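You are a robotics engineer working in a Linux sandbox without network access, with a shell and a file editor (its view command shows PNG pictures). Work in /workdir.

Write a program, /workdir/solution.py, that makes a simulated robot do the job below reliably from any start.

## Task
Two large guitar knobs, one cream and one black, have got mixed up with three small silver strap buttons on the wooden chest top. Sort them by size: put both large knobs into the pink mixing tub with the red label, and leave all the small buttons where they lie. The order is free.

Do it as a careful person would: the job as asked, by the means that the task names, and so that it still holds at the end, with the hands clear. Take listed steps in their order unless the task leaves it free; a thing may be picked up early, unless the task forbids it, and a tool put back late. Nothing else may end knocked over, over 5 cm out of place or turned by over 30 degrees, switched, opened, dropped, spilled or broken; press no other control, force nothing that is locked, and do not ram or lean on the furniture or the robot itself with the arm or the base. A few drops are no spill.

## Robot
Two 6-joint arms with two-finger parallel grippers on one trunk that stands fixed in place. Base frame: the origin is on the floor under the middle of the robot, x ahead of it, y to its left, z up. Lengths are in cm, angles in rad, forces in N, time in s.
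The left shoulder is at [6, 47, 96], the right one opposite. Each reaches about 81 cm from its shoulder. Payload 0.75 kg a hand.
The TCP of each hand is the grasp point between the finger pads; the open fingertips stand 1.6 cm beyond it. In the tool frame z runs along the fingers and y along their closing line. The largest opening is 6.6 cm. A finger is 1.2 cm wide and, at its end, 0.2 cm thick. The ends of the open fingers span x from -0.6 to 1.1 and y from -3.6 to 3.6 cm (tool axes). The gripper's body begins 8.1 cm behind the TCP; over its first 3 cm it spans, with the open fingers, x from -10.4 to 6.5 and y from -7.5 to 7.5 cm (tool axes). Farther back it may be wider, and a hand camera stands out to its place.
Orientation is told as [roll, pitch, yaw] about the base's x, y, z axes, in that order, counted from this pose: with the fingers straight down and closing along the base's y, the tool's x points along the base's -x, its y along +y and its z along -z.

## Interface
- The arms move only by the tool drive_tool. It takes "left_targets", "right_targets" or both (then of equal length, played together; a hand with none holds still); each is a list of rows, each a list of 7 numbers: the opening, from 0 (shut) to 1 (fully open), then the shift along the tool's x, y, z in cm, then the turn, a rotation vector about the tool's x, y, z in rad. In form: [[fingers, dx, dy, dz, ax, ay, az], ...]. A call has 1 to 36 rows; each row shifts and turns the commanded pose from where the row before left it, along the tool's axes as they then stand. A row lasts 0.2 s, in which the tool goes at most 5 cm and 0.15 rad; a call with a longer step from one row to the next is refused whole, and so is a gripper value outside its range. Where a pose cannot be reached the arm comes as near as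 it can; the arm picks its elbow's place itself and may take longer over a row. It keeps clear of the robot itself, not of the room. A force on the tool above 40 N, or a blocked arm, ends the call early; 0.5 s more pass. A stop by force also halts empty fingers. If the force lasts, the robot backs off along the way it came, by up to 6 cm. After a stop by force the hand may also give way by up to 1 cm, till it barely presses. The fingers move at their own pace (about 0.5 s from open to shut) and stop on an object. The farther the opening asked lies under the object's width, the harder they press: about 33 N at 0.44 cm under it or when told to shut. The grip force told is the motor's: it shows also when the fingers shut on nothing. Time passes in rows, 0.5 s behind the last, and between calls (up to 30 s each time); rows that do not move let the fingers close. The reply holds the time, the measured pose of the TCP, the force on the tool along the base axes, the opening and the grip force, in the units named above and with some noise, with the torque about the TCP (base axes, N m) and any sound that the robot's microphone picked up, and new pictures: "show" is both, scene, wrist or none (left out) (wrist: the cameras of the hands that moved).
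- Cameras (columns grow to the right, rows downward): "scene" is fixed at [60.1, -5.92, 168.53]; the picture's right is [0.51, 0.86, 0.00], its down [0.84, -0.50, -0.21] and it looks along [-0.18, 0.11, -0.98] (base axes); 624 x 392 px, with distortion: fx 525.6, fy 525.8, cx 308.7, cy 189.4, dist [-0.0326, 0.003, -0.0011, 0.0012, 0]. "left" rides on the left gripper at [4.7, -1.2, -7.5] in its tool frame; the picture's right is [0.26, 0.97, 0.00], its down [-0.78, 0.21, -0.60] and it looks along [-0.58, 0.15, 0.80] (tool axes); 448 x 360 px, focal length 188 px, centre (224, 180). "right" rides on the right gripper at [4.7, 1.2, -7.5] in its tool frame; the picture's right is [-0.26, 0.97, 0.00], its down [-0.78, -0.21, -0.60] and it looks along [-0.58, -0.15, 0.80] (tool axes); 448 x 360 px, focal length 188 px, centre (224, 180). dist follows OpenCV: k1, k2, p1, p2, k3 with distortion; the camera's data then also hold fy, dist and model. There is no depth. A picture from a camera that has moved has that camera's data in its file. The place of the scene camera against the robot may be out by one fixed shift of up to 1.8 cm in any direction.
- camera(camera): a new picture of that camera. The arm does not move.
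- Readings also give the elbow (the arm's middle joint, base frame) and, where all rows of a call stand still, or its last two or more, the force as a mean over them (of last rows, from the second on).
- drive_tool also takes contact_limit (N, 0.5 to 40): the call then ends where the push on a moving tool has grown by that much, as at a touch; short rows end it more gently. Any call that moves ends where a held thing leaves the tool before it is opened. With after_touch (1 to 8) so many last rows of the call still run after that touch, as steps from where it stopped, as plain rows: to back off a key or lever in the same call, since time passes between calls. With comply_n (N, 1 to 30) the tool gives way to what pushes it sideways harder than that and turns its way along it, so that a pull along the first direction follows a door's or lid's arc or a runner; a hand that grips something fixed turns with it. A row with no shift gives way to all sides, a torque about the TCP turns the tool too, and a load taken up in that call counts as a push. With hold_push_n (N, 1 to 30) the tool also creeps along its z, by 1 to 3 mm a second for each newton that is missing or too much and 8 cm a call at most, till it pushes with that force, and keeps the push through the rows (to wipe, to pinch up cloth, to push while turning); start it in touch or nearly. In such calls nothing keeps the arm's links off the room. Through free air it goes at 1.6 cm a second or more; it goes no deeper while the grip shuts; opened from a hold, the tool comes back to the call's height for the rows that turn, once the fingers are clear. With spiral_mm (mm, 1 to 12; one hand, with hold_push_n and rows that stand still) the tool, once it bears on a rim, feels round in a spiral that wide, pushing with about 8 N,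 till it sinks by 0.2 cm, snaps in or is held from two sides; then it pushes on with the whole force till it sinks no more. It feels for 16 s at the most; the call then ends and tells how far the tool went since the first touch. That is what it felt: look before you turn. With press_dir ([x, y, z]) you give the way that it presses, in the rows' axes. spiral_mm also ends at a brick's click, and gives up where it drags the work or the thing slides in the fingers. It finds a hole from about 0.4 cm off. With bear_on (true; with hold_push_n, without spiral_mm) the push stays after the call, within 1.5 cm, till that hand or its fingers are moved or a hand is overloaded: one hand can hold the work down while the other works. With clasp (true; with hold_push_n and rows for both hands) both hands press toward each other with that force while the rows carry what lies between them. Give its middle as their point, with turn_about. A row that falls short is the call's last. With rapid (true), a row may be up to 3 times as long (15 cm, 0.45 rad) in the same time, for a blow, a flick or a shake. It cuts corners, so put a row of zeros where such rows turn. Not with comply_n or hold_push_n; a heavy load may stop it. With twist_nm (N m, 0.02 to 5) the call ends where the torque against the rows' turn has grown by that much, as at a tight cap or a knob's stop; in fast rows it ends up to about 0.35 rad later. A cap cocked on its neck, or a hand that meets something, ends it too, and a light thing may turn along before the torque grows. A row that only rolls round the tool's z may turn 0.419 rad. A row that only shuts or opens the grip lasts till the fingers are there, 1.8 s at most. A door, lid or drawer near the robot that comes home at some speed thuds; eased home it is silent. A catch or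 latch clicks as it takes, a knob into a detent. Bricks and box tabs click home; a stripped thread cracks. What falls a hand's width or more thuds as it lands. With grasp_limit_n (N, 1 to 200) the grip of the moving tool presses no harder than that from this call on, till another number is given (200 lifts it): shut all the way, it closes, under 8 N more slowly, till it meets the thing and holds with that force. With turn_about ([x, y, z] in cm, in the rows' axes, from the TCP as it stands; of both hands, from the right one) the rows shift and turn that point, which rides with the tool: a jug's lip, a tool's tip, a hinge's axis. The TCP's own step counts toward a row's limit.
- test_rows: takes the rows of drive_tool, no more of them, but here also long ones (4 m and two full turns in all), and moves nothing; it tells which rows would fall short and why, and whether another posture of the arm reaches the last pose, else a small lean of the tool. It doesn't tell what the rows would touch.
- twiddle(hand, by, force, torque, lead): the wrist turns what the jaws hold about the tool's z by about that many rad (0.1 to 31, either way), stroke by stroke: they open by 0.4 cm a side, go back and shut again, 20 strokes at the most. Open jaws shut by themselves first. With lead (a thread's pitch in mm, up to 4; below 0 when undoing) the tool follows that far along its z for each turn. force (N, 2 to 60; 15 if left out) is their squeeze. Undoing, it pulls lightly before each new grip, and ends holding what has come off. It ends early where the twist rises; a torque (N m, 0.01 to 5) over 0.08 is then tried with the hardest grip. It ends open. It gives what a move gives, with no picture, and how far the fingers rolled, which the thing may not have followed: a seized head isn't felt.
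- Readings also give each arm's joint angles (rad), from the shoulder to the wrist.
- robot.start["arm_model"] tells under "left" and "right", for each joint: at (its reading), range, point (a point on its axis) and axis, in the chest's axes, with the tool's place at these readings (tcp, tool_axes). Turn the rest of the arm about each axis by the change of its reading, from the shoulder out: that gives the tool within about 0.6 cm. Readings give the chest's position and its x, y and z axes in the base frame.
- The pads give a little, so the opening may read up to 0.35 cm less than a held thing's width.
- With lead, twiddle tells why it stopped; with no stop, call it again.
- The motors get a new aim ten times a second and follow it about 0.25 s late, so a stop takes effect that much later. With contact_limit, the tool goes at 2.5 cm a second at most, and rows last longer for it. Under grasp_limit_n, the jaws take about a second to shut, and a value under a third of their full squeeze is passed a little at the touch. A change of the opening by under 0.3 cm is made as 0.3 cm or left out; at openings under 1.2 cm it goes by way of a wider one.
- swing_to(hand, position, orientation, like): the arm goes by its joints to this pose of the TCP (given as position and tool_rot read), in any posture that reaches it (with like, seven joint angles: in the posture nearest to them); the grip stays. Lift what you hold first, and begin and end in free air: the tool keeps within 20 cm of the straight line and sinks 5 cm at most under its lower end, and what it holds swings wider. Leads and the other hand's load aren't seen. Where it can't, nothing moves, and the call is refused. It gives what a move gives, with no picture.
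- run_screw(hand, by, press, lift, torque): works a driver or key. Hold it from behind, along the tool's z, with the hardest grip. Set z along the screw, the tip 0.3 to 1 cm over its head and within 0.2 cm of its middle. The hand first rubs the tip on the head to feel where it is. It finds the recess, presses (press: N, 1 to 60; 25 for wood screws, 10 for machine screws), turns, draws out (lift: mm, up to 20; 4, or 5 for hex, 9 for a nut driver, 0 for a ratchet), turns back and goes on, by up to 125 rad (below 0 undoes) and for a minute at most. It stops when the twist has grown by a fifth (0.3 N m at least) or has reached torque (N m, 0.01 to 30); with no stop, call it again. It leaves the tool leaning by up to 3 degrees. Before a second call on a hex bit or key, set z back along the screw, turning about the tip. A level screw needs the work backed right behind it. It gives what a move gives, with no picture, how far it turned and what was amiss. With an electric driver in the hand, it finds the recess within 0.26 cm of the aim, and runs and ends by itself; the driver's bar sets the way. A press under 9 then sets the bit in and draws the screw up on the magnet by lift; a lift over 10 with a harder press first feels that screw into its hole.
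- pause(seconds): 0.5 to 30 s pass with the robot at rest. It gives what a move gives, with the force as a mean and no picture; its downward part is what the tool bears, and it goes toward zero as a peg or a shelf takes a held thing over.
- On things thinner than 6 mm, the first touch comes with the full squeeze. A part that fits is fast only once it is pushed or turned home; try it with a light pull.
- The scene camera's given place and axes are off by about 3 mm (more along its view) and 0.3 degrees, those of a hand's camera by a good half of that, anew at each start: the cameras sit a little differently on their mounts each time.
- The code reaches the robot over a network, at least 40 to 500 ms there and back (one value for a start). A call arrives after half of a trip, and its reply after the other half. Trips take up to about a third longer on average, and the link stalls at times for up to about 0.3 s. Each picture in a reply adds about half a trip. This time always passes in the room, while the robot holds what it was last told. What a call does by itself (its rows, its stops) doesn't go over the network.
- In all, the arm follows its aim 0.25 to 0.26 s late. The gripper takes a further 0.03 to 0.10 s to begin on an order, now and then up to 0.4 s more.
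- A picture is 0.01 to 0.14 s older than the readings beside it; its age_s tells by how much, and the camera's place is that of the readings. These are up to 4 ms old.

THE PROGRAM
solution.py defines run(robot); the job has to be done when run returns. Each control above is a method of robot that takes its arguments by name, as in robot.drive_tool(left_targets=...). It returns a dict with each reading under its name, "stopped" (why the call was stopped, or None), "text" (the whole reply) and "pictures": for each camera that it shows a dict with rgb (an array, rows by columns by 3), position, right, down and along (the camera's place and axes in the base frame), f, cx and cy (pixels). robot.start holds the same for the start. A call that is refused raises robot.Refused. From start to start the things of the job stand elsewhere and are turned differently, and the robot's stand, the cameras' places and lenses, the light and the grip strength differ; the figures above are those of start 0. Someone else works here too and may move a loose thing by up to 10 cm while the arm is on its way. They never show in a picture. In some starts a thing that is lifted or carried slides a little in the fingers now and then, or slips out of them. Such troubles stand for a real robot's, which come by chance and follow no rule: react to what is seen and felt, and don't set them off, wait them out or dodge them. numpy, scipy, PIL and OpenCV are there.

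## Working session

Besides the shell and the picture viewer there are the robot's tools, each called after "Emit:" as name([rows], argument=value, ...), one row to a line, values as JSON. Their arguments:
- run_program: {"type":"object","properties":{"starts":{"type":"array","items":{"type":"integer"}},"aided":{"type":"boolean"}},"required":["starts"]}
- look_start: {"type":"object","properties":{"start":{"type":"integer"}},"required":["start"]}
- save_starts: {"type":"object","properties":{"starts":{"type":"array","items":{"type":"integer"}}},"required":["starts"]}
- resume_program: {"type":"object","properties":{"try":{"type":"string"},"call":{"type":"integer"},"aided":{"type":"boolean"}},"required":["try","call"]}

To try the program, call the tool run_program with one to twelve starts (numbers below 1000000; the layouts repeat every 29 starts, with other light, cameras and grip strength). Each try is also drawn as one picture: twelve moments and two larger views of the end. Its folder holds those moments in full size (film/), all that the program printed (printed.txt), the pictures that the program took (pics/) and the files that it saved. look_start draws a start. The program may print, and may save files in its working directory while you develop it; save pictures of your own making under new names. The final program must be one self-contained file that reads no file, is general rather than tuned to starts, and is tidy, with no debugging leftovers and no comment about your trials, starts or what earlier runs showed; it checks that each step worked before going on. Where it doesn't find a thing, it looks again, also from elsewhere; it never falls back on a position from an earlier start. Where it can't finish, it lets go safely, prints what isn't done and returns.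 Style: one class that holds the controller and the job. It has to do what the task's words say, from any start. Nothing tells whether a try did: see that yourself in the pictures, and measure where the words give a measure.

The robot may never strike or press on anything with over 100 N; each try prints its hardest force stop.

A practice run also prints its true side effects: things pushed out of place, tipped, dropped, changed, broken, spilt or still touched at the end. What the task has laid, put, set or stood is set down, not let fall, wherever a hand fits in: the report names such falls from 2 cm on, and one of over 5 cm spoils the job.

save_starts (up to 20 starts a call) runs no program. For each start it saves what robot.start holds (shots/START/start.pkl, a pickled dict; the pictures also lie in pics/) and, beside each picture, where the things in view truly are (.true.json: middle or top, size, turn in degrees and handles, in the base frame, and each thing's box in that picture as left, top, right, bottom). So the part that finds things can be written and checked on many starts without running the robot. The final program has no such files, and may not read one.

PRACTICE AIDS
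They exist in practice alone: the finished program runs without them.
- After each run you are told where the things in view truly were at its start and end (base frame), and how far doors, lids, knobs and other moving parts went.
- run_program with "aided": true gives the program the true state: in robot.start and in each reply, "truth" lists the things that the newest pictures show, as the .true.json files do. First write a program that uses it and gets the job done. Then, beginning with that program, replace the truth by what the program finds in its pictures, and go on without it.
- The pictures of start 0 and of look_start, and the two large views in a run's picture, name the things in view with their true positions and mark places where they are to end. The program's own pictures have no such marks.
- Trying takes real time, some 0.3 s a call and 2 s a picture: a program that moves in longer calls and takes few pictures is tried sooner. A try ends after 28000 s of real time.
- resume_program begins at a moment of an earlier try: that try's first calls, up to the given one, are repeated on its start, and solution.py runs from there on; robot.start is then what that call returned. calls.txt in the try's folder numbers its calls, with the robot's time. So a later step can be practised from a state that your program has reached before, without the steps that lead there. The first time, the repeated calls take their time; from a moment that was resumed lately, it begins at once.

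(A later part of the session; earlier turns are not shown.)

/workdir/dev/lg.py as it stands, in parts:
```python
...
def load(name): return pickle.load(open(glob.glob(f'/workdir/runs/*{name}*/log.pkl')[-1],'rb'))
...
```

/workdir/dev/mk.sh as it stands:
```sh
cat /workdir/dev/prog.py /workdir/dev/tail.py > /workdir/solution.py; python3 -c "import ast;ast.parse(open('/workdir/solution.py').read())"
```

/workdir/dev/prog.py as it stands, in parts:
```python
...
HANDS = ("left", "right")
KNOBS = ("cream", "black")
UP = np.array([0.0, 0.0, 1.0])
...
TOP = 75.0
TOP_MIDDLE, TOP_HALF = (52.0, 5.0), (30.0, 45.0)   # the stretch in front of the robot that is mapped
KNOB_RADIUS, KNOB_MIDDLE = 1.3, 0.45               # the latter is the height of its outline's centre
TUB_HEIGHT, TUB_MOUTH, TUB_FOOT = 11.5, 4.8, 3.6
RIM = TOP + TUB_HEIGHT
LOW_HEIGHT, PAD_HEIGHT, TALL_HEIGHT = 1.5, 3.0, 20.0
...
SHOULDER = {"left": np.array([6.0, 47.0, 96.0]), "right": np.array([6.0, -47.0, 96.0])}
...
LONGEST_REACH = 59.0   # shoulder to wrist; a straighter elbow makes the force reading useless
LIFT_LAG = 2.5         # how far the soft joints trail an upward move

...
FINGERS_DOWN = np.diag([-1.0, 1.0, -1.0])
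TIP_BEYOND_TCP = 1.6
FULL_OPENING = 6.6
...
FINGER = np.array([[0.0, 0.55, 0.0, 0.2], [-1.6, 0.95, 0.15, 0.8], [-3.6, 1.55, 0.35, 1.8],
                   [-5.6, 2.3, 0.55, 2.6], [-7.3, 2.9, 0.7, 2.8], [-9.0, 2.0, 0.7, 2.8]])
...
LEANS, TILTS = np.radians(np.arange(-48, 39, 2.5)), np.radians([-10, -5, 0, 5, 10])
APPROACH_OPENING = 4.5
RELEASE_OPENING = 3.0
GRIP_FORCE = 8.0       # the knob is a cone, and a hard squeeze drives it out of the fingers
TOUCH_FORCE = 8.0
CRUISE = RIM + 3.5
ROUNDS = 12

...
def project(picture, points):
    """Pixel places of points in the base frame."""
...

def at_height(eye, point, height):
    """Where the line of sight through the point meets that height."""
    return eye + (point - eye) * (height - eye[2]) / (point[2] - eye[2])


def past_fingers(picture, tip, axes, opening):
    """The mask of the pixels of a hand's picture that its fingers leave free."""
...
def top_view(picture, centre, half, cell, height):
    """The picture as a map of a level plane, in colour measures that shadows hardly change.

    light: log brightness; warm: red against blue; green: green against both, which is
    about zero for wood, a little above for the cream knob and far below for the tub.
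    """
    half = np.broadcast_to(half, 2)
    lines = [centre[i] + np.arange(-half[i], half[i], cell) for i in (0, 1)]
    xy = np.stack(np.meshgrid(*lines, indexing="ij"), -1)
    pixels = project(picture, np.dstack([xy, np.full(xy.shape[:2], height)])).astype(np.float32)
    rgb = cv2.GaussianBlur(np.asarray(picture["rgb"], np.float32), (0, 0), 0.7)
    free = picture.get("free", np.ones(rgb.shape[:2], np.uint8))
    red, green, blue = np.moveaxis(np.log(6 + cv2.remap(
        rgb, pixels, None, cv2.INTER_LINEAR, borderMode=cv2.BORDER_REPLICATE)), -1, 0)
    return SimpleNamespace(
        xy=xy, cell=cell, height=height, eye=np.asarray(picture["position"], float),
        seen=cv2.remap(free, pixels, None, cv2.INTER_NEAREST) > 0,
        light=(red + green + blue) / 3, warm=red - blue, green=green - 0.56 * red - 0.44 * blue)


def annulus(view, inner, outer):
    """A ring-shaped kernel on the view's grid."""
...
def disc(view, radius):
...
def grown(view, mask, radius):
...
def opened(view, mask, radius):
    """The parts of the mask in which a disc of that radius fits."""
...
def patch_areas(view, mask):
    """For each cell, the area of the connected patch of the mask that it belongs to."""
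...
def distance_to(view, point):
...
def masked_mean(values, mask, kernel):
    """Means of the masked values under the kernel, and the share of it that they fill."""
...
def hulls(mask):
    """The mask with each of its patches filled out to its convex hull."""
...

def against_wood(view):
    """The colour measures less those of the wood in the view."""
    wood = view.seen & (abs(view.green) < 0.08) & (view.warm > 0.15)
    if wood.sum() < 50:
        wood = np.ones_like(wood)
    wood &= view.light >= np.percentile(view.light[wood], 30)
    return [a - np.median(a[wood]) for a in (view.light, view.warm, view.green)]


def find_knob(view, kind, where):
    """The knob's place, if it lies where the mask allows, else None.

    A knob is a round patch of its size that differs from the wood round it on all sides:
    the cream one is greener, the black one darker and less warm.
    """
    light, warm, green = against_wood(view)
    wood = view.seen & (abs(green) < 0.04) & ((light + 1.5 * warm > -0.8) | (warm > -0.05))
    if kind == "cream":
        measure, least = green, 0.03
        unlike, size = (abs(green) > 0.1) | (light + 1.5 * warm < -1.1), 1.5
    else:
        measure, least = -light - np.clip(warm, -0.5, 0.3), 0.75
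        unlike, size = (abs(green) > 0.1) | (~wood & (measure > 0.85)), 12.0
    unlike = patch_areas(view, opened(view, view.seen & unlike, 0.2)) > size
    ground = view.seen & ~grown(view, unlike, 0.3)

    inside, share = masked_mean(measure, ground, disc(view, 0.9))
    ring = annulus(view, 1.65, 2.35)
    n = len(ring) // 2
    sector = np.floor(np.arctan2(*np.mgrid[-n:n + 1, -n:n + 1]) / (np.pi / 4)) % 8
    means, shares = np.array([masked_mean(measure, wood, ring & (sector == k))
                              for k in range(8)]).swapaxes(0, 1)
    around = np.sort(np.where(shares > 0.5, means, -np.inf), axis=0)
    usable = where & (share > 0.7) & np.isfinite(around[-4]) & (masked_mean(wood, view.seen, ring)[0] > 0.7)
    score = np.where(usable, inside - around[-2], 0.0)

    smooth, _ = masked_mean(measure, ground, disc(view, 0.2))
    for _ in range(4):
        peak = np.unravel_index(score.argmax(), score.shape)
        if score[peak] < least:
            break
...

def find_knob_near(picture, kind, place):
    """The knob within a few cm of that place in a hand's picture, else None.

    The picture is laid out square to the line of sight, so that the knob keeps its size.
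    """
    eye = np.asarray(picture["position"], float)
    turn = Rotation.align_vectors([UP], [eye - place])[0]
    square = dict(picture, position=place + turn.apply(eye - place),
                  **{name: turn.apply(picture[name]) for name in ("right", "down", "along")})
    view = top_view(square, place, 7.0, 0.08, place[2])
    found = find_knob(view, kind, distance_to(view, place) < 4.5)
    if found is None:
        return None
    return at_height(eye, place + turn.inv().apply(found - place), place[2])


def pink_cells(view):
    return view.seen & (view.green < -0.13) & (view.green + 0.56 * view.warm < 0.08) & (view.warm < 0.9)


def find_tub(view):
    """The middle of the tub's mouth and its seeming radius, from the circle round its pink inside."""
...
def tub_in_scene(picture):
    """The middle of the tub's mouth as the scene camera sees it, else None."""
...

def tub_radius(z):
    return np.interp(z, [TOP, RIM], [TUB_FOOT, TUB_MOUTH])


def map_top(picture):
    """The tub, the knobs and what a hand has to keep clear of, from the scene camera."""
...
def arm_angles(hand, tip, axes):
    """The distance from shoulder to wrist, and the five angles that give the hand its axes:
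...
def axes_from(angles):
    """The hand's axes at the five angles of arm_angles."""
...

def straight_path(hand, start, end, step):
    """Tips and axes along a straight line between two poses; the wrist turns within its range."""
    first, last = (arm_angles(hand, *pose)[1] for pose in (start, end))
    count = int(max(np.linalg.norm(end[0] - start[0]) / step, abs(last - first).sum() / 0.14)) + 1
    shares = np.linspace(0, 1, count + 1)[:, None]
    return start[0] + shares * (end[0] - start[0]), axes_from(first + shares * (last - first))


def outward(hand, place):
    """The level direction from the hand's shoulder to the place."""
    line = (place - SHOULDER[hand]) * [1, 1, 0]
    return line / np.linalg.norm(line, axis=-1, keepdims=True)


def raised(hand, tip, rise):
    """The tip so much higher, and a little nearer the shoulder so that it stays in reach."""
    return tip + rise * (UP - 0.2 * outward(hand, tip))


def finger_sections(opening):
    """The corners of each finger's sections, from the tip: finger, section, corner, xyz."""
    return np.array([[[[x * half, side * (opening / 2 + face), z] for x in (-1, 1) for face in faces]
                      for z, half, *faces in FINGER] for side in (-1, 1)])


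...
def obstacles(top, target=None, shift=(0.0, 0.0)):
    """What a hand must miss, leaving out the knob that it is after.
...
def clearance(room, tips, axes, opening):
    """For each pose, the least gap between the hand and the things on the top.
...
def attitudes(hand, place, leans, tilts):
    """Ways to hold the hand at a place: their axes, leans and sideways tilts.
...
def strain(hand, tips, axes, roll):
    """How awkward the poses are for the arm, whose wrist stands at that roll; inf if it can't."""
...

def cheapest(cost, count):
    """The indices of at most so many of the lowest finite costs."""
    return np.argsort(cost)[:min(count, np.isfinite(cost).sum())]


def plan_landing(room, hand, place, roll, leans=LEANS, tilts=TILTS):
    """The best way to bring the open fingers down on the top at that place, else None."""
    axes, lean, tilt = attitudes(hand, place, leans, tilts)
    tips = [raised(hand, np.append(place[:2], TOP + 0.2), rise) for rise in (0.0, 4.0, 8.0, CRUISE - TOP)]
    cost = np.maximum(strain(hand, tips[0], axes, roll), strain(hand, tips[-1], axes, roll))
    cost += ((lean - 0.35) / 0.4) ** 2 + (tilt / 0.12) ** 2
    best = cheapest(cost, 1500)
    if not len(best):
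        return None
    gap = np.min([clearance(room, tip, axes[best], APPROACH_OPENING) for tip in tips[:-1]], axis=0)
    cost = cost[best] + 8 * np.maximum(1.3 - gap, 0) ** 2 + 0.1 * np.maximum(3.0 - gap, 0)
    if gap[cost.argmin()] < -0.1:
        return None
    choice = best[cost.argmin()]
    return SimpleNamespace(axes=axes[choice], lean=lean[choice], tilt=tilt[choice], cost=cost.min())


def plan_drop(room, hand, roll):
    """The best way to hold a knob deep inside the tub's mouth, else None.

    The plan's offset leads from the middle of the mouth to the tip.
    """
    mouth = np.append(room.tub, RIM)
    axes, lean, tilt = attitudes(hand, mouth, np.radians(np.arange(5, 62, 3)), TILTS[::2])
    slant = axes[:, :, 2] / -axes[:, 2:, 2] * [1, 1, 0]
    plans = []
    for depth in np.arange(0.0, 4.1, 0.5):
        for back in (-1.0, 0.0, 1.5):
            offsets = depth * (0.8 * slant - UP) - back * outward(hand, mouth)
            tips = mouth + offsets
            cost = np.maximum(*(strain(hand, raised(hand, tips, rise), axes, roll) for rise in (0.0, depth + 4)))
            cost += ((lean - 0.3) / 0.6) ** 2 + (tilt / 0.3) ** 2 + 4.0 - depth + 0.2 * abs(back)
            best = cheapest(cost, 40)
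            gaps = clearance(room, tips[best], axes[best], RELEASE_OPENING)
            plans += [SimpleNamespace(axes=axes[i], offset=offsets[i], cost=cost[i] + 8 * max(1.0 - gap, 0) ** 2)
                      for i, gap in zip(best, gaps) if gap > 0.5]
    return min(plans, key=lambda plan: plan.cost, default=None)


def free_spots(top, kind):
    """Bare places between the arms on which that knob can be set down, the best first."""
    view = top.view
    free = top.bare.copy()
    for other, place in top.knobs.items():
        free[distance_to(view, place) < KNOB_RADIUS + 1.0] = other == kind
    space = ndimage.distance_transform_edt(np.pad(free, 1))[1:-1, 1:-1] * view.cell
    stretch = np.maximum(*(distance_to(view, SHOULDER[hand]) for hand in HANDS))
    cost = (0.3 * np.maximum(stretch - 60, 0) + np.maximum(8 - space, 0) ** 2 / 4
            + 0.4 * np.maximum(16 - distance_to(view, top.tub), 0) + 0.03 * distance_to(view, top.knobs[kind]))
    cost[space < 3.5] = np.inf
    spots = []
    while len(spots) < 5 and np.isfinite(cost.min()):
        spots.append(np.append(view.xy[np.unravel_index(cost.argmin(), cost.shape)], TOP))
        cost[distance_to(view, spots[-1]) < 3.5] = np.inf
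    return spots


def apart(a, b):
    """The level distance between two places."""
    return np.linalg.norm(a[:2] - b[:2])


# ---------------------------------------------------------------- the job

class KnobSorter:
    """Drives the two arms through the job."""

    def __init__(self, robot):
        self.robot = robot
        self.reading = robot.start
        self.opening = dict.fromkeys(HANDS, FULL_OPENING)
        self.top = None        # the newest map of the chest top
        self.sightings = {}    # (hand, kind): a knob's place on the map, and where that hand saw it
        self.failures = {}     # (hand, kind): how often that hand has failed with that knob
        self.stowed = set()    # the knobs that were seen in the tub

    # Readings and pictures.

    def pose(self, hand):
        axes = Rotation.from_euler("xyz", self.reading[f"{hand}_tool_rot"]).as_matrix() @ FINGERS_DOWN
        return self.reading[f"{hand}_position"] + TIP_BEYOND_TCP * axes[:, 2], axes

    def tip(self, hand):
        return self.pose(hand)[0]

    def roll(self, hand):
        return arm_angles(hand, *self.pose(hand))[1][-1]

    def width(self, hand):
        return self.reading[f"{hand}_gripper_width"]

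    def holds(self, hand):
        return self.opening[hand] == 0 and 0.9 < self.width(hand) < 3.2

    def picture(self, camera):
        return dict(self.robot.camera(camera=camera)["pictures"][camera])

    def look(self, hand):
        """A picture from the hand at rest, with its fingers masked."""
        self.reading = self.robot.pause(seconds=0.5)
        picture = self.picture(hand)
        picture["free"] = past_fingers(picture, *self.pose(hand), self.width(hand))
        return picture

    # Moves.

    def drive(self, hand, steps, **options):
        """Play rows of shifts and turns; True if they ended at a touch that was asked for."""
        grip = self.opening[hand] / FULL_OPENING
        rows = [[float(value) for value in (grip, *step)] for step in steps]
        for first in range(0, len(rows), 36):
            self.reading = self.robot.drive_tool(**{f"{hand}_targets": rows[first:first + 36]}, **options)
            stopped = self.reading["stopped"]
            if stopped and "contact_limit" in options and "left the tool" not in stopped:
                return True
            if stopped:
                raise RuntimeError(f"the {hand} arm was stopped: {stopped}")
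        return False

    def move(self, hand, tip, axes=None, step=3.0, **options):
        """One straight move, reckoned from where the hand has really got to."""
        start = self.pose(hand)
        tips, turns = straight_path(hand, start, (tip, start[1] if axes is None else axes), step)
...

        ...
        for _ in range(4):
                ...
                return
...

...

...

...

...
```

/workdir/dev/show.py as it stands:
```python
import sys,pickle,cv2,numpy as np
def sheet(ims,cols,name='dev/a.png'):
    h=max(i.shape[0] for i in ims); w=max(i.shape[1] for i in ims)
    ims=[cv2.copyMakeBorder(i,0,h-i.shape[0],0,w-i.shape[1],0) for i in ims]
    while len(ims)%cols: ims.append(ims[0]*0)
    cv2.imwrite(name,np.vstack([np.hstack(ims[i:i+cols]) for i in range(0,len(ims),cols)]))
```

View /workdir/dev/a.png

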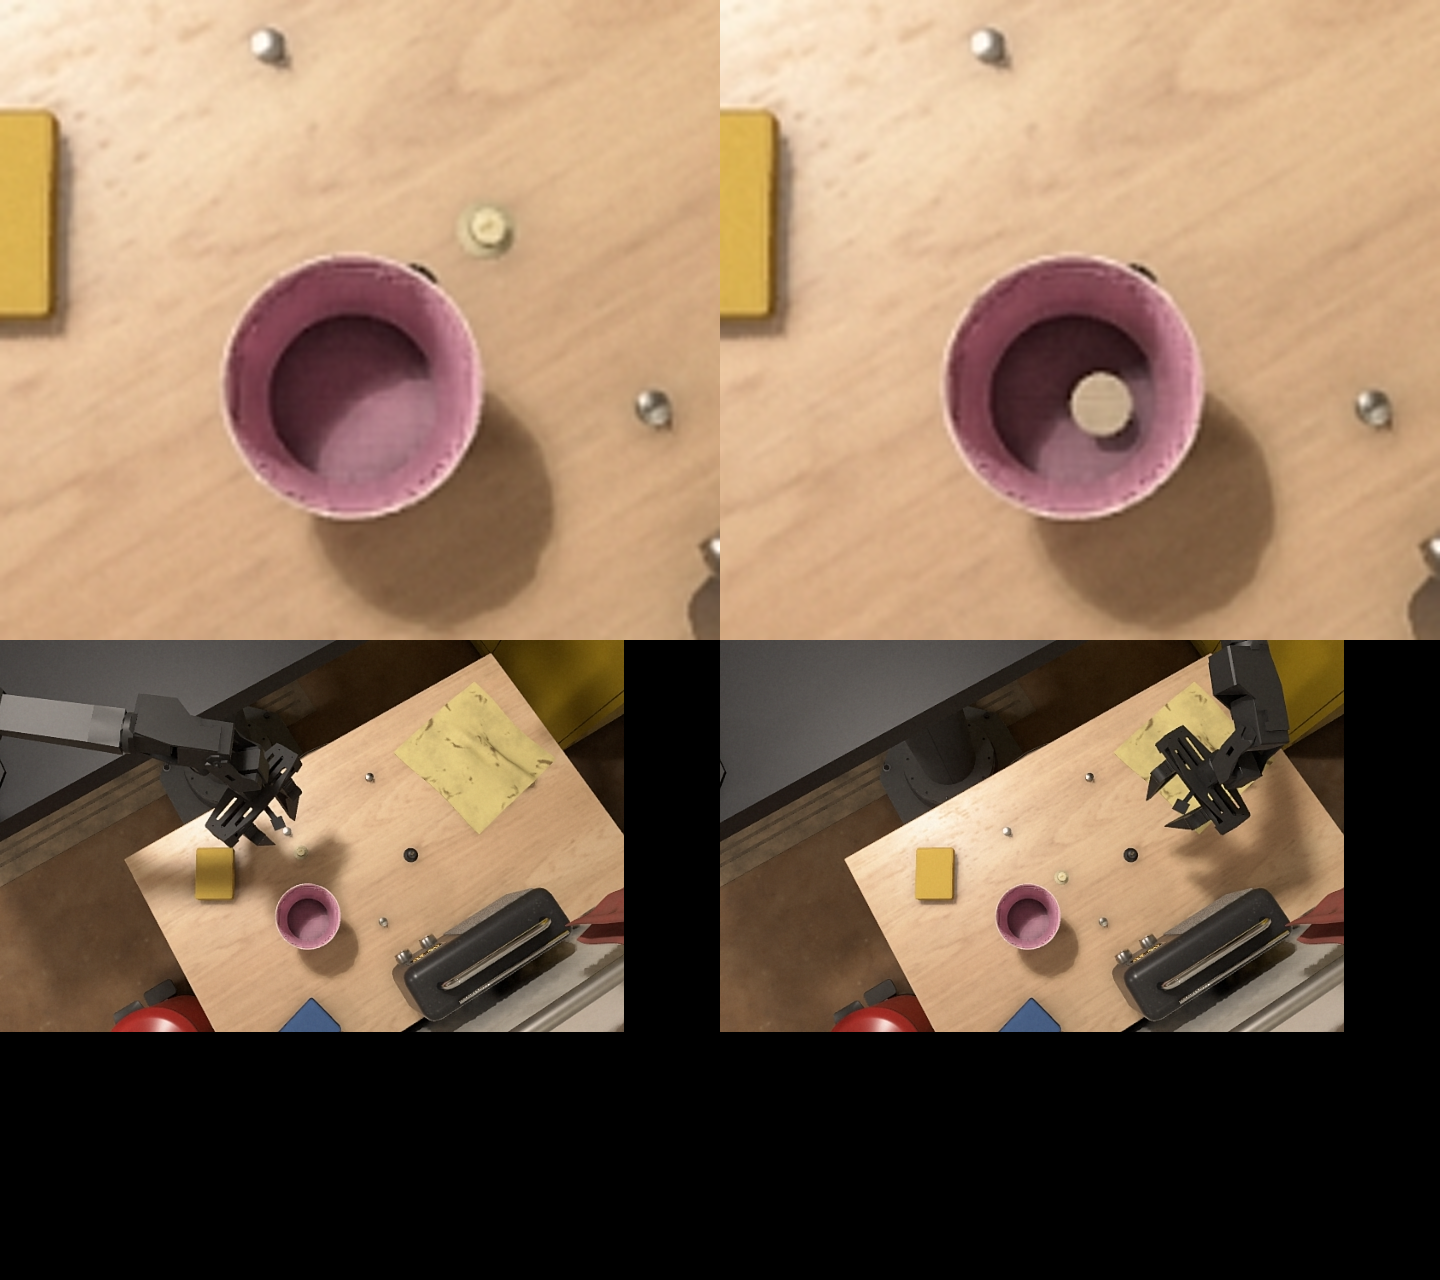

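```bash
cd /workdir; python3 - <<'E'
s=open('dev/prog.py').read()

# --- glare
s=s.replace('''        seen=cv2.remap(free, pixels, None, cv2.INTER_NEAREST) > 0,
''','''        seen=cv2.remap(free, pixels, None, cv2.INTER_NEAREST) > 0, glare=red > np.log(6 + 251),
''')
s=s.replace('''    about zero for wood, a little above for the cream knob and far below for the tub.
''','''    about zero for wood, a little above for the cream knob and far below for the tub.
    Where there is glare, the red is cut off and the colour can't be trusted.
''')
old=s[s.index('def against_wood'):s.index('def find_knob_near')]
s=s.replace(old,'''def against_wood(view):
    """The colour measures less those of the wood in the view; glare passes for wood."""
    wood = view.seen & ~view.glare & (abs(view.green) < 0.08) & (view.warm > 0.15)
    if wood.sum() < 50:
        wood = np.ones_like(wood)
    wood &= view.light >= np.percentile(view.light[wood], 30)
    light, warm, green = (a - np.median(a[wood]) for a in (view.light, view.warm, view.green))
    return light, warm, np.where(view.glare & (abs(green) < 0.11), 0.0, green)


def find_knob(view, kind, where):
    """The knob's place, if it lies where the mask allows, else None.

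    A knob is a round patch of its size that differs from what lies round it on all sides:
    the cream one is greener, the black one darker and less warm.
    """
    light, warm, green = against_wood(view)
    dark = (light + 1.5 * warm < -0.8) & (warm < -0.05) & ~view.glare
    if kind == "cream":
        measure, least, plain = green, 0.03, view.seen & ~dark & (green < 0.04)
        unlike, size = (abs(green) > 0.1) | (light + 1.5 * warm < -1.1), 1.5
    else:
        measure, least, plain = -light - np.clip(warm, -0.5, 0.3), 0.75, view.seen & ~dark
        unlike, size = (abs(green) > 0.1) | (dark & (measure > 0.85)), 12.0
    unlike = patch_areas(view, opened(view, view.seen & unlike, 0.2)) > size
    ground = view.seen & ~grown(view, unlike, 0.3)

    inside, share = masked_mean(measure, ground & ~view.glare, disc(view, 1.0))
    ring = annulus(view, 1.65, 2.35)
    n = len(ring) // 2
    sector = np.floor(np.arctan2(*np.mgrid[-n:n + 1, -n:n + 1]) / (np.pi / 4)) % 8
    means, shares = np.array([masked_mean(measure, plain, ring & (sector == k))
                              for k in range(8)]).swapaxes(0, 1)
    around = np.sort(np.where(shares > 0.5, means, -np.inf), axis=0)
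    usable = where & (share > 0.4) & np.isfinite(around[-4]) & (masked_mean(plain, view.seen, ring)[0] > 0.7)
    score = np.where(usable, inside - around[-2], 0.0)

    smooth, _ = masked_mean(measure, ground, disc(view, 0.2))
    for _ in range(4):
        peak = np.unravel_index(score.argmax(), score.shape)
        if score[peak] < least:
            break
        gap = distance_to(view, view.xy[peak])
        patch = ground & (gap < 2.6) & (smooth > inside[peak] - score[peak] / 2)
        areas = patch_areas(view, opened(view, ndimage.binary_fill_holes(patch), 0.2))
        cells = view.xy[hulls(areas == areas.max())]
        if 2.8 < len(cells) * view.cell ** 2 < 8.0 and np.linalg.norm(cells - cells.mean(0), axis=1).max() < 1.9:
            DEBUG.append((kind, len(cells) * view.cell ** 2, score[peak]))
            return np.append(cells.mean(0), view.height)
        score[gap < 2.0] = 0.0
    return None


''')
old=s[s.index('def find_knob_near'):s.index('def pink_cells')]
s=s.replace(old,'''def find_knob_near(picture, kind, place):
    """The knob's place in a hand's picture and how far aside from the given place it shows.

    The picture is laid out square to the line of sight, so that the knob keeps its size.
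    """
    eye = np.asarray(picture["position"], float)
    turn = Rotation.align_vectors([UP], [eye - place])[0]
    square = dict(picture, position=place + turn.apply(eye - place),
                  **{name: turn.apply(picture[name]) for name in ("right", "down", "along")})
    view = top_view(square, place, 7.5, 0.1, place[2])
    found = find_knob(view, kind, distance_to(view, place) < 5.0)
    if found is None:
        return None, np.inf
    return at_height(eye, place + turn.inv().apply(found - place), place[2]), apart(found, place)


''')
s=s.replace('''def apart(a, b):
    """The level distance between two places."""
    return np.linalg.norm(a[:2] - b[:2])


''','')
s=s.replace('''def at_height(''','''def apart(a, b):
    """The level distance between two places."""
    return np.linalg.norm(a[:2] - b[:2])


def at_height(''')
s=s.replace('''def tub_radius(z):''','''def knobs_in_tub(picture, mouth):
    """Which knobs show inside the tub's mouth: patches that aren't pink, light or dark."""
    view = top_view(picture, mouth, 12.0, 0.1, mouth[2] - TUB_HEIGHT + 1.0)
    scale = (view.eye[2] - view.height) / (view.eye[2] - mouth[2])
    within = distance_to(view, at_height(view.eye, mouth, view.height)) < (TUB_MOUTH - 0.6) * scale
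    within &= view.seen & (distance_to(view, mouth) < TUB_FOOT + 1.0)
    pink = within & pink_cells(view)
    if not pink.any():
        return set()
    other = within & (ndimage.gaussian_filter(view.green, 1.0) > 0.45 * np.median(view.green[pink]))
    darker = view.light < np.percentile(view.light[pink], 25) - 0.1
    return {kind for kind, patch in (("cream", other & ~darker), ("black", other & darker))
            if patch_areas(view, opened(view, patch, 0.4)).max() > 1.5}


def tub_radius(z):''')

# --- planning
old=s[s.index('def raised('):s.index('def finger_sections')]
s=s.replace(old,'''def drawn_back(tip, axes, rise):
    """The tip drawn back along the fingers until it is that much higher."""
    return tip + rise * axes[..., 2] / axes[..., 2:, 2]


''')
old=s[s.index('def plan_landing'):s.index('def free_spots')]
s=s.replace(old,'''def plan_landing(room, hand, place, roll, leans=LEANS, tilts=TILTS):
    """The best way to bring the open fingers down on the top at that place, else None.

    The hand comes in along its fingers and goes the last bit straight down.
    """
    axes, lean, tilt = attitudes(hand, place, leans, tilts)
    low = np.append(place[:2], TOP + 0.2) + np.zeros((len(axes), 1))
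    tips = [low] + [drawn_back(low + 2.0 * UP, axes, rise) for rise in (0.0, 4.0, 8.0, CRUISE - TOP - 2.0)]
    cost = np.maximum(strain(hand, tips[0], axes, roll), strain(hand, tips[-1], axes, roll))
    cost += ((lean - 0.35) / 0.4) ** 2 + (tilt / 0.12) ** 2
    best = cheapest(cost, 3000)
    gap = clearance(room, low[best], axes[best], APPROACH_OPENING)
    keep = cheapest(cost[best] + crowding(gap), 150)
    if not len(keep):
        return None
    best = best[keep]
    gap = np.min([clearance(room, tip[best], axes[best], APPROACH_OPENING) for tip in tips[:-1]], axis=0)
    cost = cost[best] + crowding(gap)
    choice = best[cost.argmin()]
    if not np.isfinite(cost.min()):
        return None
    return SimpleNamespace(axes=axes[choice], lean=lean[choice], tilt=tilt[choice], cost=cost.min())


def plan_drop(room, hand, roll):
    """The best way to hold a knob deep inside the tub's mouth, else None.

    The plan's "inside" and "above" lead from the middle of the mouth to the tip.
    """
    mouth = np.append(room.tub, RIM)
    line = outward(hand, mouth)
    axes, lean, tilt = attitudes(hand, mouth, np.radians(np.arange(5, 62, 3)), TILTS[::2])
    plans = []
    for depth in np.arange(0.0, 4.1, 0.5):
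        for back in (-1.0, 0.0, 1.5):
            inside = drawn_back(-0.2 * depth * UP - back * line, axes, -0.8 * depth)
            above = (CRUISE - RIM) * UP - (0.7 + max(back, 0.0)) * line
            cost = np.maximum(*(strain(hand, mouth + offset, axes, roll) for offset in (inside, above)))
            cost += ((lean - 0.3) / 0.6) ** 2 + (tilt / 0.3) ** 2 + 4.0 - depth + 0.2 * abs(back)
            best = cheapest(cost, 40)
            gaps = clearance(room, mouth + inside[best], axes[best], RELEASE_OPENING)
            plans += [SimpleNamespace(axes=axes[i], inside=inside[i], above=above,
                                      cost=cost[i] + 8 * max(1.0 - gap, 0) ** 2)
                      for i, gap in zip(best, gaps) if gap > 0.5]
    return min(plans, key=lambda plan: plan.cost, default=None)


def plan_view(hand, target, roll):
    """A pose above all things in which the hand points at the target, else None."""
    axes, lean, _ = attitudes(hand, target, np.radians(np.arange(16, 45, 4)), [0.0])
    tips = drawn_back(target, axes, TOP + TALL_HEIGHT + 1.0 - target[2])
    best = cheapest(strain(hand, tips, axes, roll) + ((lean - 0.55) / 0.2) ** 2, 1)
    return (tips[best[0]], axes[best[0]]) if len(best) else None


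''')
s=s.replace('''def cheapest(cost, count):''','''def crowding(gap):
    """What so small a gap to the things on the top costs; inf if the hand would hit them."""
    return np.where(gap > -0.1, 8 * np.maximum(1.3 - gap, 0) ** 2 + 0.1 * np.maximum(3.0 - gap, 0), np.inf)


def cheapest(cost, count):''')

old=s[s.index('class KnobSorter'):]
s=s.replace(old,'''class KnobSorter:
    """Drives the two arms through the job. A step that goes wrong raises RuntimeError."""

    def __init__(self, robot):
        self.robot = robot
        self.reading = robot.start
        self.opening = dict.fromkeys(HANDS, FULL_OPENING)
        self.rising = dict.fromkeys(HANDS, False)
        self.top = None        # the newest map of the chest top
        self.hidden = {}       # kind: the place of a knob that only a hand's camera has found
        self.sightings = {}    # (hand, kind): a knob's place on the map, and where that hand saw it
        self.attempts = {}     # (hand, kind): how often that hand has gone for that knob
        self.taken = None      # the kind of the knob last picked up, and the hand's pose at that
        self.stowed = set()    # the knobs that have been seen in the tub

    # Readings and pictures.

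    def pose(self, hand):
        axes = Rotation.from_euler("xyz", self.reading[f"{hand}_tool_rot"]).as_matrix() @ FINGERS_DOWN
        return self.reading[f"{hand}_position"] + TIP_BEYOND_TCP * axes[:, 2], axes

    def tip(self, hand):
        return self.pose(hand)[0]

    def roll(self, hand):
        return arm_angles(hand, *self.pose(hand))[1][-1]

    def width(self, hand):
        return self.reading[f"{hand}_gripper_width"]

    def holds(self, hand):
        return self.opening[hand] == 0 and 0.9 < self.width(hand) < 3.2

    def check_hold(self, hand):
        if not self.holds(hand):
            raise RuntimeError(f"the knob isn't in the {hand} hand")

    def picture(self, camera):
        return dict(self.robot.camera(camera=camera)["pictures"][camera])

    def look(self, hand):
        """A picture from the hand at rest, with its fingers masked."""
        self.reading = self.robot.pause(seconds=0.5)
        picture = self.picture(hand)
        picture["free"] = past_fingers(picture, *self.pose(hand), self.width(hand))
        return picture

    # Moves.

    def drive(self, hand, steps, **options):
        """Play rows of shifts and turns; True if they ended at a touch that was asked for."""
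        grip = self.opening[hand] / FULL_OPENING
        rows = [[float(value) for value in (grip, *step)] for step in steps]
        for first in range(0, len(rows), 36):
            self.reading = self.robot.drive_tool(**{f"{hand}_targets": rows[first:first + 36]}, **options)
            stopped = self.reading["stopped"]
            if stopped and "contact_limit" in options:
                return True
            if stopped:
                raise RuntimeError(stopped)
        return False

    def follow(self, hand, poses, step=3.0, **options):
        """Go through the poses on straight lines, reckoned from where the hand has really got to."""
        tips, axes = path_through(hand, [self.pose(hand), *poses], step)
        if abs(tips[-1, 2] - tips[0, 2]) > 1.0:
            self.rising[hand] = tips[-1, 2] > tips[0, 2]
        shifts = np.einsum("nji,nj->ni", axes[:-1], np.diff(tips - TIP_BEYOND_TCP * axes[:, :, 2], axis=0))
        turns = Rotation.from_matrix(axes[:-1].swapaxes(1, 2) @ axes[1:]).as_rotvec()
        return self.drive(hand, np.c_[shifts, turns], **options)

    def move(self, hand, tip, axes=None, **options):
        return self.follow(hand, [(tip, self.pose(hand)[1] if axes is None else axes)], **options)

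    def reach(self, hand, tip, axes=None, within=0.6, step=3.0):
        """Move again and again until the soft joints have brought the tip to the place."""
        for _ in range(4):
            miss = tip - self.tip(hand)
            self.move(hand, tip - miss[2] * UP * (0 < miss[2] < 0.8), axes, step=step)
            miss = tip - self.tip(hand)
            if np.linalg.norm(miss[:2]) < within and abs(miss[2]) < 0.5 + within:
                return
        if np.linalg.norm(miss) > within + 1.5:
            raise RuntimeError(f"the {hand} hand doesn't get to {tip.round(1)}")

    def lift(self, hand, height, step=3.0):
        """Draw the hand back along its fingers until the tip is at about that height or more."""
        for _ in range(4):
            tip, axes = self.pose(hand)
            if tip[2] > height - 0.8:
                return
            lag = 0.3 if self.rising[hand] else LIFT_LAG
            self.move(hand, drawn_back(tip, axes, height - tip[2]) + lag * UP, step=step)

    def touch_down(self, hand):
        """Lower the hand until it feels the top, and leave it resting there with a light push."""
        for _ in range(3):
            self.move(hand, np.append(self.tip(hand)[:2], TOP - 4.0), step=0.4, contact_limit=TOUCH_FORCE)
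            touched = self.tip(hand)
            self.move(hand, touched - PRESS_DEPTH * UP, step=0.8)
            if touched[2] - self.tip(hand)[2] < 0.6 * PRESS_DEPTH and self.tip(hand)[2] < TOP + 2.5:
                return
        raise RuntimeError(f"the {hand} hand doesn't come to rest on the top")

    def set_fingers(self, hand, opening):
        self.opening[hand] = opening
        self.drive(hand, np.zeros((2, 6)), grasp_limit_n=GRIP_FORCE)

    def park(self, hand):
        """Take the hand out of the scene camera's way."""
        tip = np.array([37.0, 0.9 * SHOULDER[hand][1], 103.0])
        if np.linalg.norm(self.tip(hand) - tip) < 5.0:
            return
        self.lift(hand, CRUISE)
        line = outward(hand, tip)
        leaning = Rotation.from_euler("ZY", [np.arctan2(line[1], line[0]), -0.5]).as_matrix() @ FINGERS_DOWN
        angles = arm_angles(hand, tip, leaning)[1]
        angles[-1] = np.clip(self.roll(hand), -2.7, 2.7)
        self.reach(hand, tip, axes_from(angles), within=3.0, step=4.0)

    # Picking up and setting down.

    def expected(self, hand, kind):
        """Where that hand will find the knob: where it saw it before, unless the map has changed."""
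        mapped = self.top.knobs[kind]
        before, seen = self.sightings.get((hand, kind), (mapped, mapped))
        return seen if apart(before, mapped) < 0.7 else mapped

    def sight_knob(self, hand, kind, place, within, needed=True):
        """The knob's place by the hand's camera; it has to be about where it was taken to be."""
        seen, aside = find_knob_near(self.look(hand), kind, place)
        if seen is None and not needed:
            return place
        if seen is None:
            self.sightings.pop((hand, kind), None)
            self.hidden.pop(kind, None)
            raise RuntimeError(f"the {hand} hand doesn't see the {kind} knob")
        self.sightings[hand, kind] = self.top.knobs[kind], np.append(seen[:2], TOP + KNOB_MIDDLE)
        if aside > within:
            raise RuntimeError(f"the {kind} knob isn't where it was")
        return seen

    def check_tub(self):
        """Make sure that the tub hasn't been moved into the hand's way."""
        tub = tub_in_scene(self.picture("scene"))
        if tub is not None and apart(tub, self.top.tub) > 1.5:
            raise RuntimeError("the tub isn't where it was")

    def pick(self, hand, kind, axes):
        """Home in on the knob, feel for the top, and take the knob low down by its skirt."""
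        place = self.expected(hand, kind)
        self.opening[hand] = APPROACH_OPENING
        self.reach(hand, drawn_back(place + 2.0 * UP, axes, CRUISE - TOP - 1.5), axes, within=1.0)
        place = self.sight_knob(hand, kind, place, 3.0, needed=False)
        self.check_tub()
        self.reach(hand, drawn_back(place + 2.0 * UP, axes, 5.0), axes)
        place = self.sight_knob(hand, kind, place, 2.5)
        if arm_angles(hand, place, self.pose(hand)[1])[0] > LONGEST_REACH + 0.5:
            raise RuntimeError(f"the {kind} knob lies farther off than the map shows")
        self.reach(hand, drawn_back(place + 2.0 * UP, axes, 0.7), within=0.5, step=1.5)
        place = self.sight_knob(hand, kind, place, 1.5)

        for _ in range(3):
            self.reach(hand, np.append(place[:2], min(self.tip(hand)[2], TOP + 2.5)), within=0.25)
            self.touch_down(hand)
            tip, axes = self.pose(hand)
            # Now that the fingers rest on the top, the knob's height in the picture is known.
            table = tip[2] - FINGER[0, 1] * abs(axes[2, 0]) - APPROACH_OPENING / 2 * abs(axes[2, 1])
            place = self.sight_knob(hand, kind, np.append(place[:2], table + KNOB_MIDDLE), 1.5)
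            along, across = ((place - tip) * [1, 1, 0]) @ axes[:, :2]
            print(f'  touch z{tip[2]:.2f} along {along:.2f} across {across:.2f}')
            if abs(along) < 0.3 and abs(across) < 0.6:
                break
            self.lift(hand, tip[2] + 2.2)
        else:
            raise RuntimeError(f"the {hand} hand doesn't get its fingers round the {kind} knob")

        self.taken = SimpleNamespace(kind=kind, tip=tip, axes=axes)
        self.set_fingers(hand, 0.0)
        print(f'  w {self.width(hand)}')
        self.check_hold(hand)
        self.hidden.pop(kind, None)
        self.lift(hand, TOP + 4.0, step=1.5)
        self.check_hold(hand)

    def carry(self, hand, poses):
        """Take the knob through the poses, by way of a greater height if something is in the way."""
        tips, axes = path_through(hand, [self.pose(hand), *poses], 1.5)
        if clearance(obstacles(self.top, self.taken.kind), tips[1:], axes[1:], RELEASE_OPENING).min() < 1.5:
            self.lift(hand, CRUISE)
            poses = [(drawn_back(tip, axes, max(CRUISE - tip[2], 0.0)), axes) for tip, axes in poses]
        self.follow(hand, poses, step=3.5)
        self.check_hold(hand)

    def set_down(self, hand):
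        """Stand the held knob on a bare place that both hands reach, or else where it was."""
        _, lean, tilt = Rotation.from_matrix(self.taken.axes @ FINGERS_DOWN).as_euler("ZYX")
        room, other = obstacles(self.top, self.taken.kind), HANDS[hand == "left"]
        options = [(np.inf, np.append(self.taken.tip[:2], TOP), self.taken.axes)]
        for rank, spot in enumerate(free_spots(self.top, self.taken.kind)):
            plan = plan_landing(room, hand, spot, self.roll(hand), lean + np.radians([-3, 0, 3]), [tilt])
            retake = plan and plan_landing(room, other, spot, self.roll(other))
            if plan:
                options.append((plan.cost + 0.3 * rank + (retake.cost if retake else 50.0), spot, plan.axes))
            if retake and retake.cost < 0.5:
                break
        _, spot, axes = min(options, key=lambda option: option[0])
        self.carry(hand, [(drawn_back(spot + 2.5 * UP, axes, 2.0), axes)])
        self.reach(hand, spot + 2.5 * UP, within=1.0, step=2.0)
        self.touch_down(hand)
        self.set_fingers(hand, APPROACH_OPENING)
        self.lift(hand, TOP + 4.0, step=1.5)

    # The tub.

    def sight_tub(self, hand, mouth):
        return find_tub(top_view(self.look(hand), mouth, 18.0, 0.15, mouth[2]))

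    def regain_tub(self, hand, mouth):
        """Look for a tub that is gone from under the hand, drawing the hand back if need be."""
        for _ in range(2):
            seen = tub_in_scene(self.picture("scene"))
            if seen is not None:
                return seen
            self.reach(hand, self.tip(hand) - 8.0 * outward(hand, mouth), within=1.5)
            seen = self.sight_tub(hand, mouth)
            if seen is not None:
                return seen
        raise RuntimeError("the tub isn't to be seen")

    def enter_tub(self, hand, plan, mouth):
        """Go down into the mouth for as long as each look finds the tub where the last one did.

        Gives whether the hand is inside, and where the tub was last seen, if it was.
        """
        stops = [np.append(plan.inside[:2], 1.5), plan.inside, None]
        for stop, within in zip(stops, (3.0, 1.2, 0.9)):
            seen = self.sight_tub(hand, mouth)
            print('  tub', None if seen is None else seen.round(2))
            self.check_hold(hand)
            if seen is None or apart(seen, mouth) > within:
                return False, seen
            mouth = seen
            if stop is not None:
                self.reach(hand, mouth + stop, within=0.35, step=1.5)
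        return True, mouth

    def put_in_tub(self, hand, plan):
        """Lower the knob into the tub's mouth as far as the fingers go, and let go of it there."""
        mouth = self.top.tub
        # Over the near side of the rim: a knob that slips out there can be picked up again.
        side = (self.tip(hand) - mouth) * [1, 1, 0] / apart(self.tip(hand), mouth) - outward(hand, mouth)
        before = mouth + plan.above + 10.0 * side / max(np.linalg.norm(side), 0.1)
        self.carry(hand, [(before, plan.axes), (mouth + plan.above + 0.5 * UP, plan.axes)])
        for _ in range(4):
            inside, seen = self.enter_tub(hand, plan, mouth)
            if inside:
                self.set_fingers(hand, self.width(hand) + 0.7)
                self.lift(hand, CRUISE)
                self.inspect_tub(hand, plan, seen, {self.taken.kind})
                return
            self.lift(hand, CRUISE)
            mouth = self.regain_tub(hand, mouth) if seen is None else seen
            self.top.tub = np.append(mouth[:2], RIM)
            plan = plan_drop(obstacles(self.top, self.taken.kind), hand, self.roll(hand))
            if plan is None:
                raise RuntimeError(f"the tub is out of the {hand} hand's reach")
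            self.reach(hand, self.top.tub + plan.above + 0.5 * UP, plan.axes, within=1.0)
        raise RuntimeError("the tub doesn't stay in its place")

    def inspect_tub(self, hand, plan, mouth, kinds):
        """Look into the tub for those knobs, a second time from a little aside."""
        self.opening[hand] = FULL_OPENING
        for aside in (0.0, 2.5):
            self.reach(hand, mouth + plan.above + UP + aside * np.cross(UP, outward(hand, mouth)),
                       plan.axes, within=1.5)
            picture = self.look(hand)
            seen = find_tub(top_view(picture, mouth, 18.0, 0.15, mouth[2]))
            if seen is not None:
                print('  in tub', knobs_in_tub(picture, seen))
                self.stowed |= knobs_in_tub(picture, seen) & kinds
            if kinds <= self.stowed:
                return

    # Looking for things.

    def views(self, around):
        """Pictures from the hands, first of that place and then of the top round about it."""
        for offsets in ([(0, 0)], [(0, 14), (0, -14), (-15, 0), (-5, 30), (-12, -25)]):
            for hand in HANDS:
                self.opening[hand] = FULL_OPENING
                for offset in offsets:
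                    target = np.append(np.add(around[:2], offset), TOP)
                    pose = plan_view(hand, target, self.roll(hand))
                    if pose is not None:
                        self.reach(hand, *pose, within=2.0, step=4.0)
                        yield target, self.look(hand)
                self.park(hand)

    def search_tub(self):
        for target, picture in self.views(TOP_MIDDLE):
            mouth = find_tub(top_view(picture, target, 30.0, 0.2, RIM))
            if mouth is not None:
                return np.append(mouth[:2], RIM)
        raise RuntimeError("the tub isn't to be seen")

    def search_knobs(self, kinds):
        """Look for knobs that the scene camera doesn't see: in the tub, behind it and farther off."""
        drops = self.drops()
        if drops:
            hand = min(drops, key=lambda hand: drops[hand].cost)
            self.inspect_tub(hand, drops[hand], self.top.tub, kinds)
            self.park(hand)
        if kinds <= self.stowed:
            return
        for target, picture in self.views(self.top.tub):
            tub = find_tub(top_view(picture, self.top.tub, 12.0, 0.15, RIM))
            shift = np.zeros(3) if tub is None else (self.top.tub - tub) * [1, 1, 0]
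            view = top_view(picture, target, 20.0, 0.15, TOP + KNOB_MIDDLE)
            for kind in kinds - self.stowed:
                place = find_knob(view, kind, distance_to(view, self.top.tub - shift) > TUB_FOOT)
                if place is not None:
                    away = (place + shift - self.top.tub) * [1, 1, 0]
                    stretch = max((TUB_FOOT + KNOB_RADIUS) / np.linalg.norm(away) - 1, 0.0)
                    self.hidden[kind] = place + shift + stretch * away
                    print('  found', self.hidden)
                    return
        raise RuntimeError(f"no camera sees the {' or the '.join(sorted(kinds - self.stowed))} knob")

    # The whole job.

    def survey(self):
        """Map the top with both hands out of the way."""
        for hand in HANDS:
            self.park(hand)
        self.top = map_top(self.picture("scene"))
        self.top.knobs = {kind: place for kind, place in {**self.hidden, **self.top.knobs}.items()
                          if kind not in self.stowed}
        if self.top.tub is None:
            self.top.tub = self.search_tub()
            for hand in HANDS:
                self.park(hand)

    def drops(self):
        """The hands that reach into the tub, with their plans for it."""
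        plans = {hand: plan_drop(obstacles(self.top), hand, self.roll(hand)) for hand in HANDS}
        return {hand: plan for hand, plan in plans.items() if plan is not None}

    def move_knob(self):
        """Take the easiest knob to the tub, or to where the other hand can take it on."""
        drops, options = self.drops(), []
        for kind in self.top.knobs:
            for hand in HANDS:
                place = self.expected(hand, kind)
                room = obstacles(self.top, kind, (place - self.top.knobs[kind])[:2])
                plan = plan_landing(room, hand, place, self.roll(hand))
                for filler, drop in drops.items() if plan else ():
                    cost = plan.cost + drop.cost + 2.0 * (filler != hand) + 0.7 * self.attempts.get((hand, kind), 0)
                    options.append((cost, hand, kind, plan, filler))
        if not options:
            raise RuntimeError("neither hand has a way to bring a knob to the tub")
        _, hand, kind, plan, filler = min(options, key=lambda option: option[0])
        self.attempts[hand, kind] = self.attempts.get((hand, kind), 0) + 1
        print(hand, kind, filler == hand, np.degrees([plan.lean, plan.tilt]).round(), round(plan.cost, 1))
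        if filler == hand:
            drop = plan_drop(obstacles(self.top, kind), hand, arm_angles(hand, self.top.knobs[kind], plan.axes)[1][-1])
            self.pick(hand, kind, plan.axes)
            self.put_in_tub(hand, drop)
        else:
            self.pick(hand, kind, plan.axes)
            self.set_down(hand)

    def let_go(self):
        """Set down whatever is still held."""
        for hand in HANDS:
            if self.holds(hand):
                self.set_down(hand)

    def sort(self):
        for _ in range(ROUNDS):
            try:
                self.let_go()
                self.survey()
                missing = set(KNOBS) - self.stowed
                if not missing:
                    break
                if self.top.knobs:
                    self.move_knob()
                else:
                    self.search_knobs(missing)
            except (RuntimeError, self.robot.Refused) as trouble:
                print(trouble)
        print(self.stowed)


def run(robot):
    KnobSorter(robot).sort()
DEBUG=[]
''')
old=s[s.index('def straight_path'):s.index('def outward')]
s=s.replace(old,'''def path_through(hand, poses, step):
    """Tips and axes on straight lines through the poses; the wrist turns within its range."""
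    knots = [np.r_[tip, arm_angles(hand, tip, axes)[1]] for tip, axes in poses]
    path = [knots[0]]
    for first, last in zip(knots, knots[1:]):
        count = max(np.linalg.norm((last - first)[:3]) / step, abs(last - first)[3:].sum() / 0.14)
        path += list(np.linspace(first, last, int(count) + 2)[1:])
    path = np.array(path)
    return path[:, :3], axes_from(path[:, 3:])


''')
s=s.replace("TOUCH_FORCE = 8.0\n","TOUCH_FORCE = 8.0\nPRESS_DEPTH = 1.8      # an aim this far under the top keeps the fingers from riding up the knob\n")
s=s.replace("LIFT_LAG = 2.5 ","LIFT_LAG = 3.0 ")
open('dev/prog.py','w').write(s)
t=open('dev/t_scene.py').read().replace("m.W&","hulls(m.bare)&~m.tall&(distance_to(m.view,m.tub)>8)&");open('dev/t_scene.py','w').write(t)
E
cat > dev/t_near.py <<'E'
import sys;sys.path.insert(0,'/workdir/dev')
from lg import *
for name in sys.argv[1:]:
    L=load(name)
    for i,(who,n,k,r) in enumerate(L):
        if n=='camera' and 'sight_knob' in who:
            h=k['camera']; p=dict(r['pictures'][h]); tip,ax=pose(L[i-1][3],h); p['free']=past_fingers(p,tip,ax,L[i-1][3][h+'_gripper_width'])
            T={t['name'].split()[0]:np.array(t['centre']) for t in r['truth'] if t['name'] in('cream volume knob','black volume knob')}
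            s=f'{i} z{tip[2]:.1f}'
            for kind in T:
                if apart(T[kind],tip)>8: continue
                DEBUG.clear(); f,a=find_knob_near(p,kind,np.append(T[kind][:2],75.45))
                s+=f' {kind} '+('NONE' if f is None else f'{(f-T[kind])[:2].round(2)} {np.round(DEBUG[-1][1:],3)}')
            print(s)
E
python3 dev/t_scene.py dev/prog.py; python3 dev/t_near.py 007_start0; sh dev/mk.sh
```

```text
8 0.38  cream [ 20.9 -32.4] black [1.  0.2] tub [ 0.2  -0.58] FALSE cream [46.7 -6.5 75.4] [5.2   0.053] WRONG FALSE black [ 26.6 -26.2  75.4] [4.24  0.812]
40 [[4.76  0.039 4.28  1.12 ]
 [5.28  0.052 4.76  1.246]
 [6.8   0.07  5.24  1.378]]
6 z91.2 cream [-0.22  0.52] [4.99  0.054]
10 z82.6 cream [-0.27  0.48] [4.99  0.055]
14 z78.0
21 z91.4 black [0.78 0.66] [4.65  1.353]
25 z82.5 black [0.33 0.29] [4.53  1.373]
28 z78.0 black [0.26 0.13] [4.65  1.421]
32 z75.8 black [0.11 0.05] [4.53  1.118]
41 z91.2 black [0.8  0.65] [4.73  1.326]
47 z91.1 black [0.75 0.63] [4.66  1.307]
53 z90.9 black [0.75 0.68] [4.67  1.328]
57 z83.0 black [0.26 0.3 ] [4.61  1.275]
60 z78.6 black [0.2  0.13] [4.35  1.283]
64 z75.5 black [ 0.02 -0.03] [4.16  1.138]
78 z90.7 black [-0.39  0.49] [4.43 1.25]
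82 z82.9 black [-0.37  0.38] [5.    1.138]
86 z78.0 black [-0.33  0.34] [4.83  1.204]
91 z75.5 black [-0.34  0.23] [4.89 1.24]
101 z90.8 cream NONE
105 z82.3 cream [0.4  0.27] [3.44  0.063] black [-0.09  0.21] [4.33  1.153]
108 z77.9 cream [ 0.08 -0.  ] [4.86  0.065] black [-0.27  0.01] [4.36  1.156]
113 z75.8 cream [-0.18 -0.08] [4.06  0.047] black [-0.47 -0.1 ] [4.32  1.117]
127 z90.7 cream [-0.34  0.49] [4.97  0.063]
131 z82.6 cream [-0.33  0.36] [5.1   0.065]
134 z77.8 cream [-0.31  0.29] [5.12  0.066]
138 z75.3 cream [-0.29  0.28] [4.98  0.071]
```

```bash
cd /workdir; cat > dev/t_dbg.py <<'E'
import sys;sys.path.insert(0,'/workdir/dev')
from lg import *
from show import sheet
def square(picture,place):
    eye = np.asarray(picture["position"], float)
    turn = Rotation.align_vectors([UP], [eye - place])[0]
    return dict(picture, position=place + turn.apply(eye - place),**{name: turn.apply(picture[name]) for name in ("right", "down", "along")})
def panels(p,place,half=5,cell=.1):
    v=top_view(p,place,half,cell,place[2]); l,w,g=against_wood(v)
    px=project(p,np.dstack([v.xy,np.full(v.xy.shape[:2],place[2])])).astype('f')
    rgb=cv2.remap(p['rgb'][...,::-1].copy(),px,None,1)
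    J=lambda a:cv2.applyColorMap(np.clip(a,0,255).astype('uint8'),cv2.COLORMAP_JET)*v.seen[...,None].astype('uint8')
    out=[rgb,J(128+g*1500),J(128+(v.green-np.median(v.green[v.seen]))*1500),J(128+l*200),J(128+w*400)]
    return [cv2.resize(o,(300,300),interpolation=0) for o in out]
if __name__=='__main__':
    L=load('007_start0'); ims=[]
    for i in (101,105,113):
        r=L[i][3]; h=L[i][2]['camera']; p=dict(r['pictures'][h]); tip,ax=pose(L[i-1][3],h); p['free']=past_fingers(p,tip,ax,4.5)
        place=np.array([53.7,3.8,75.45]); ims+=panels(square(p,place),place)
    ims+=panels(pickle.load(open('shots/8/start.pkl','rb'))['pictures']['scene'],np.array([66.6,-38.8,75.45]),5,.2)
    sheet(ims,5)
E
python3 dev/t_dbg.py
```

```text
(no output)
```

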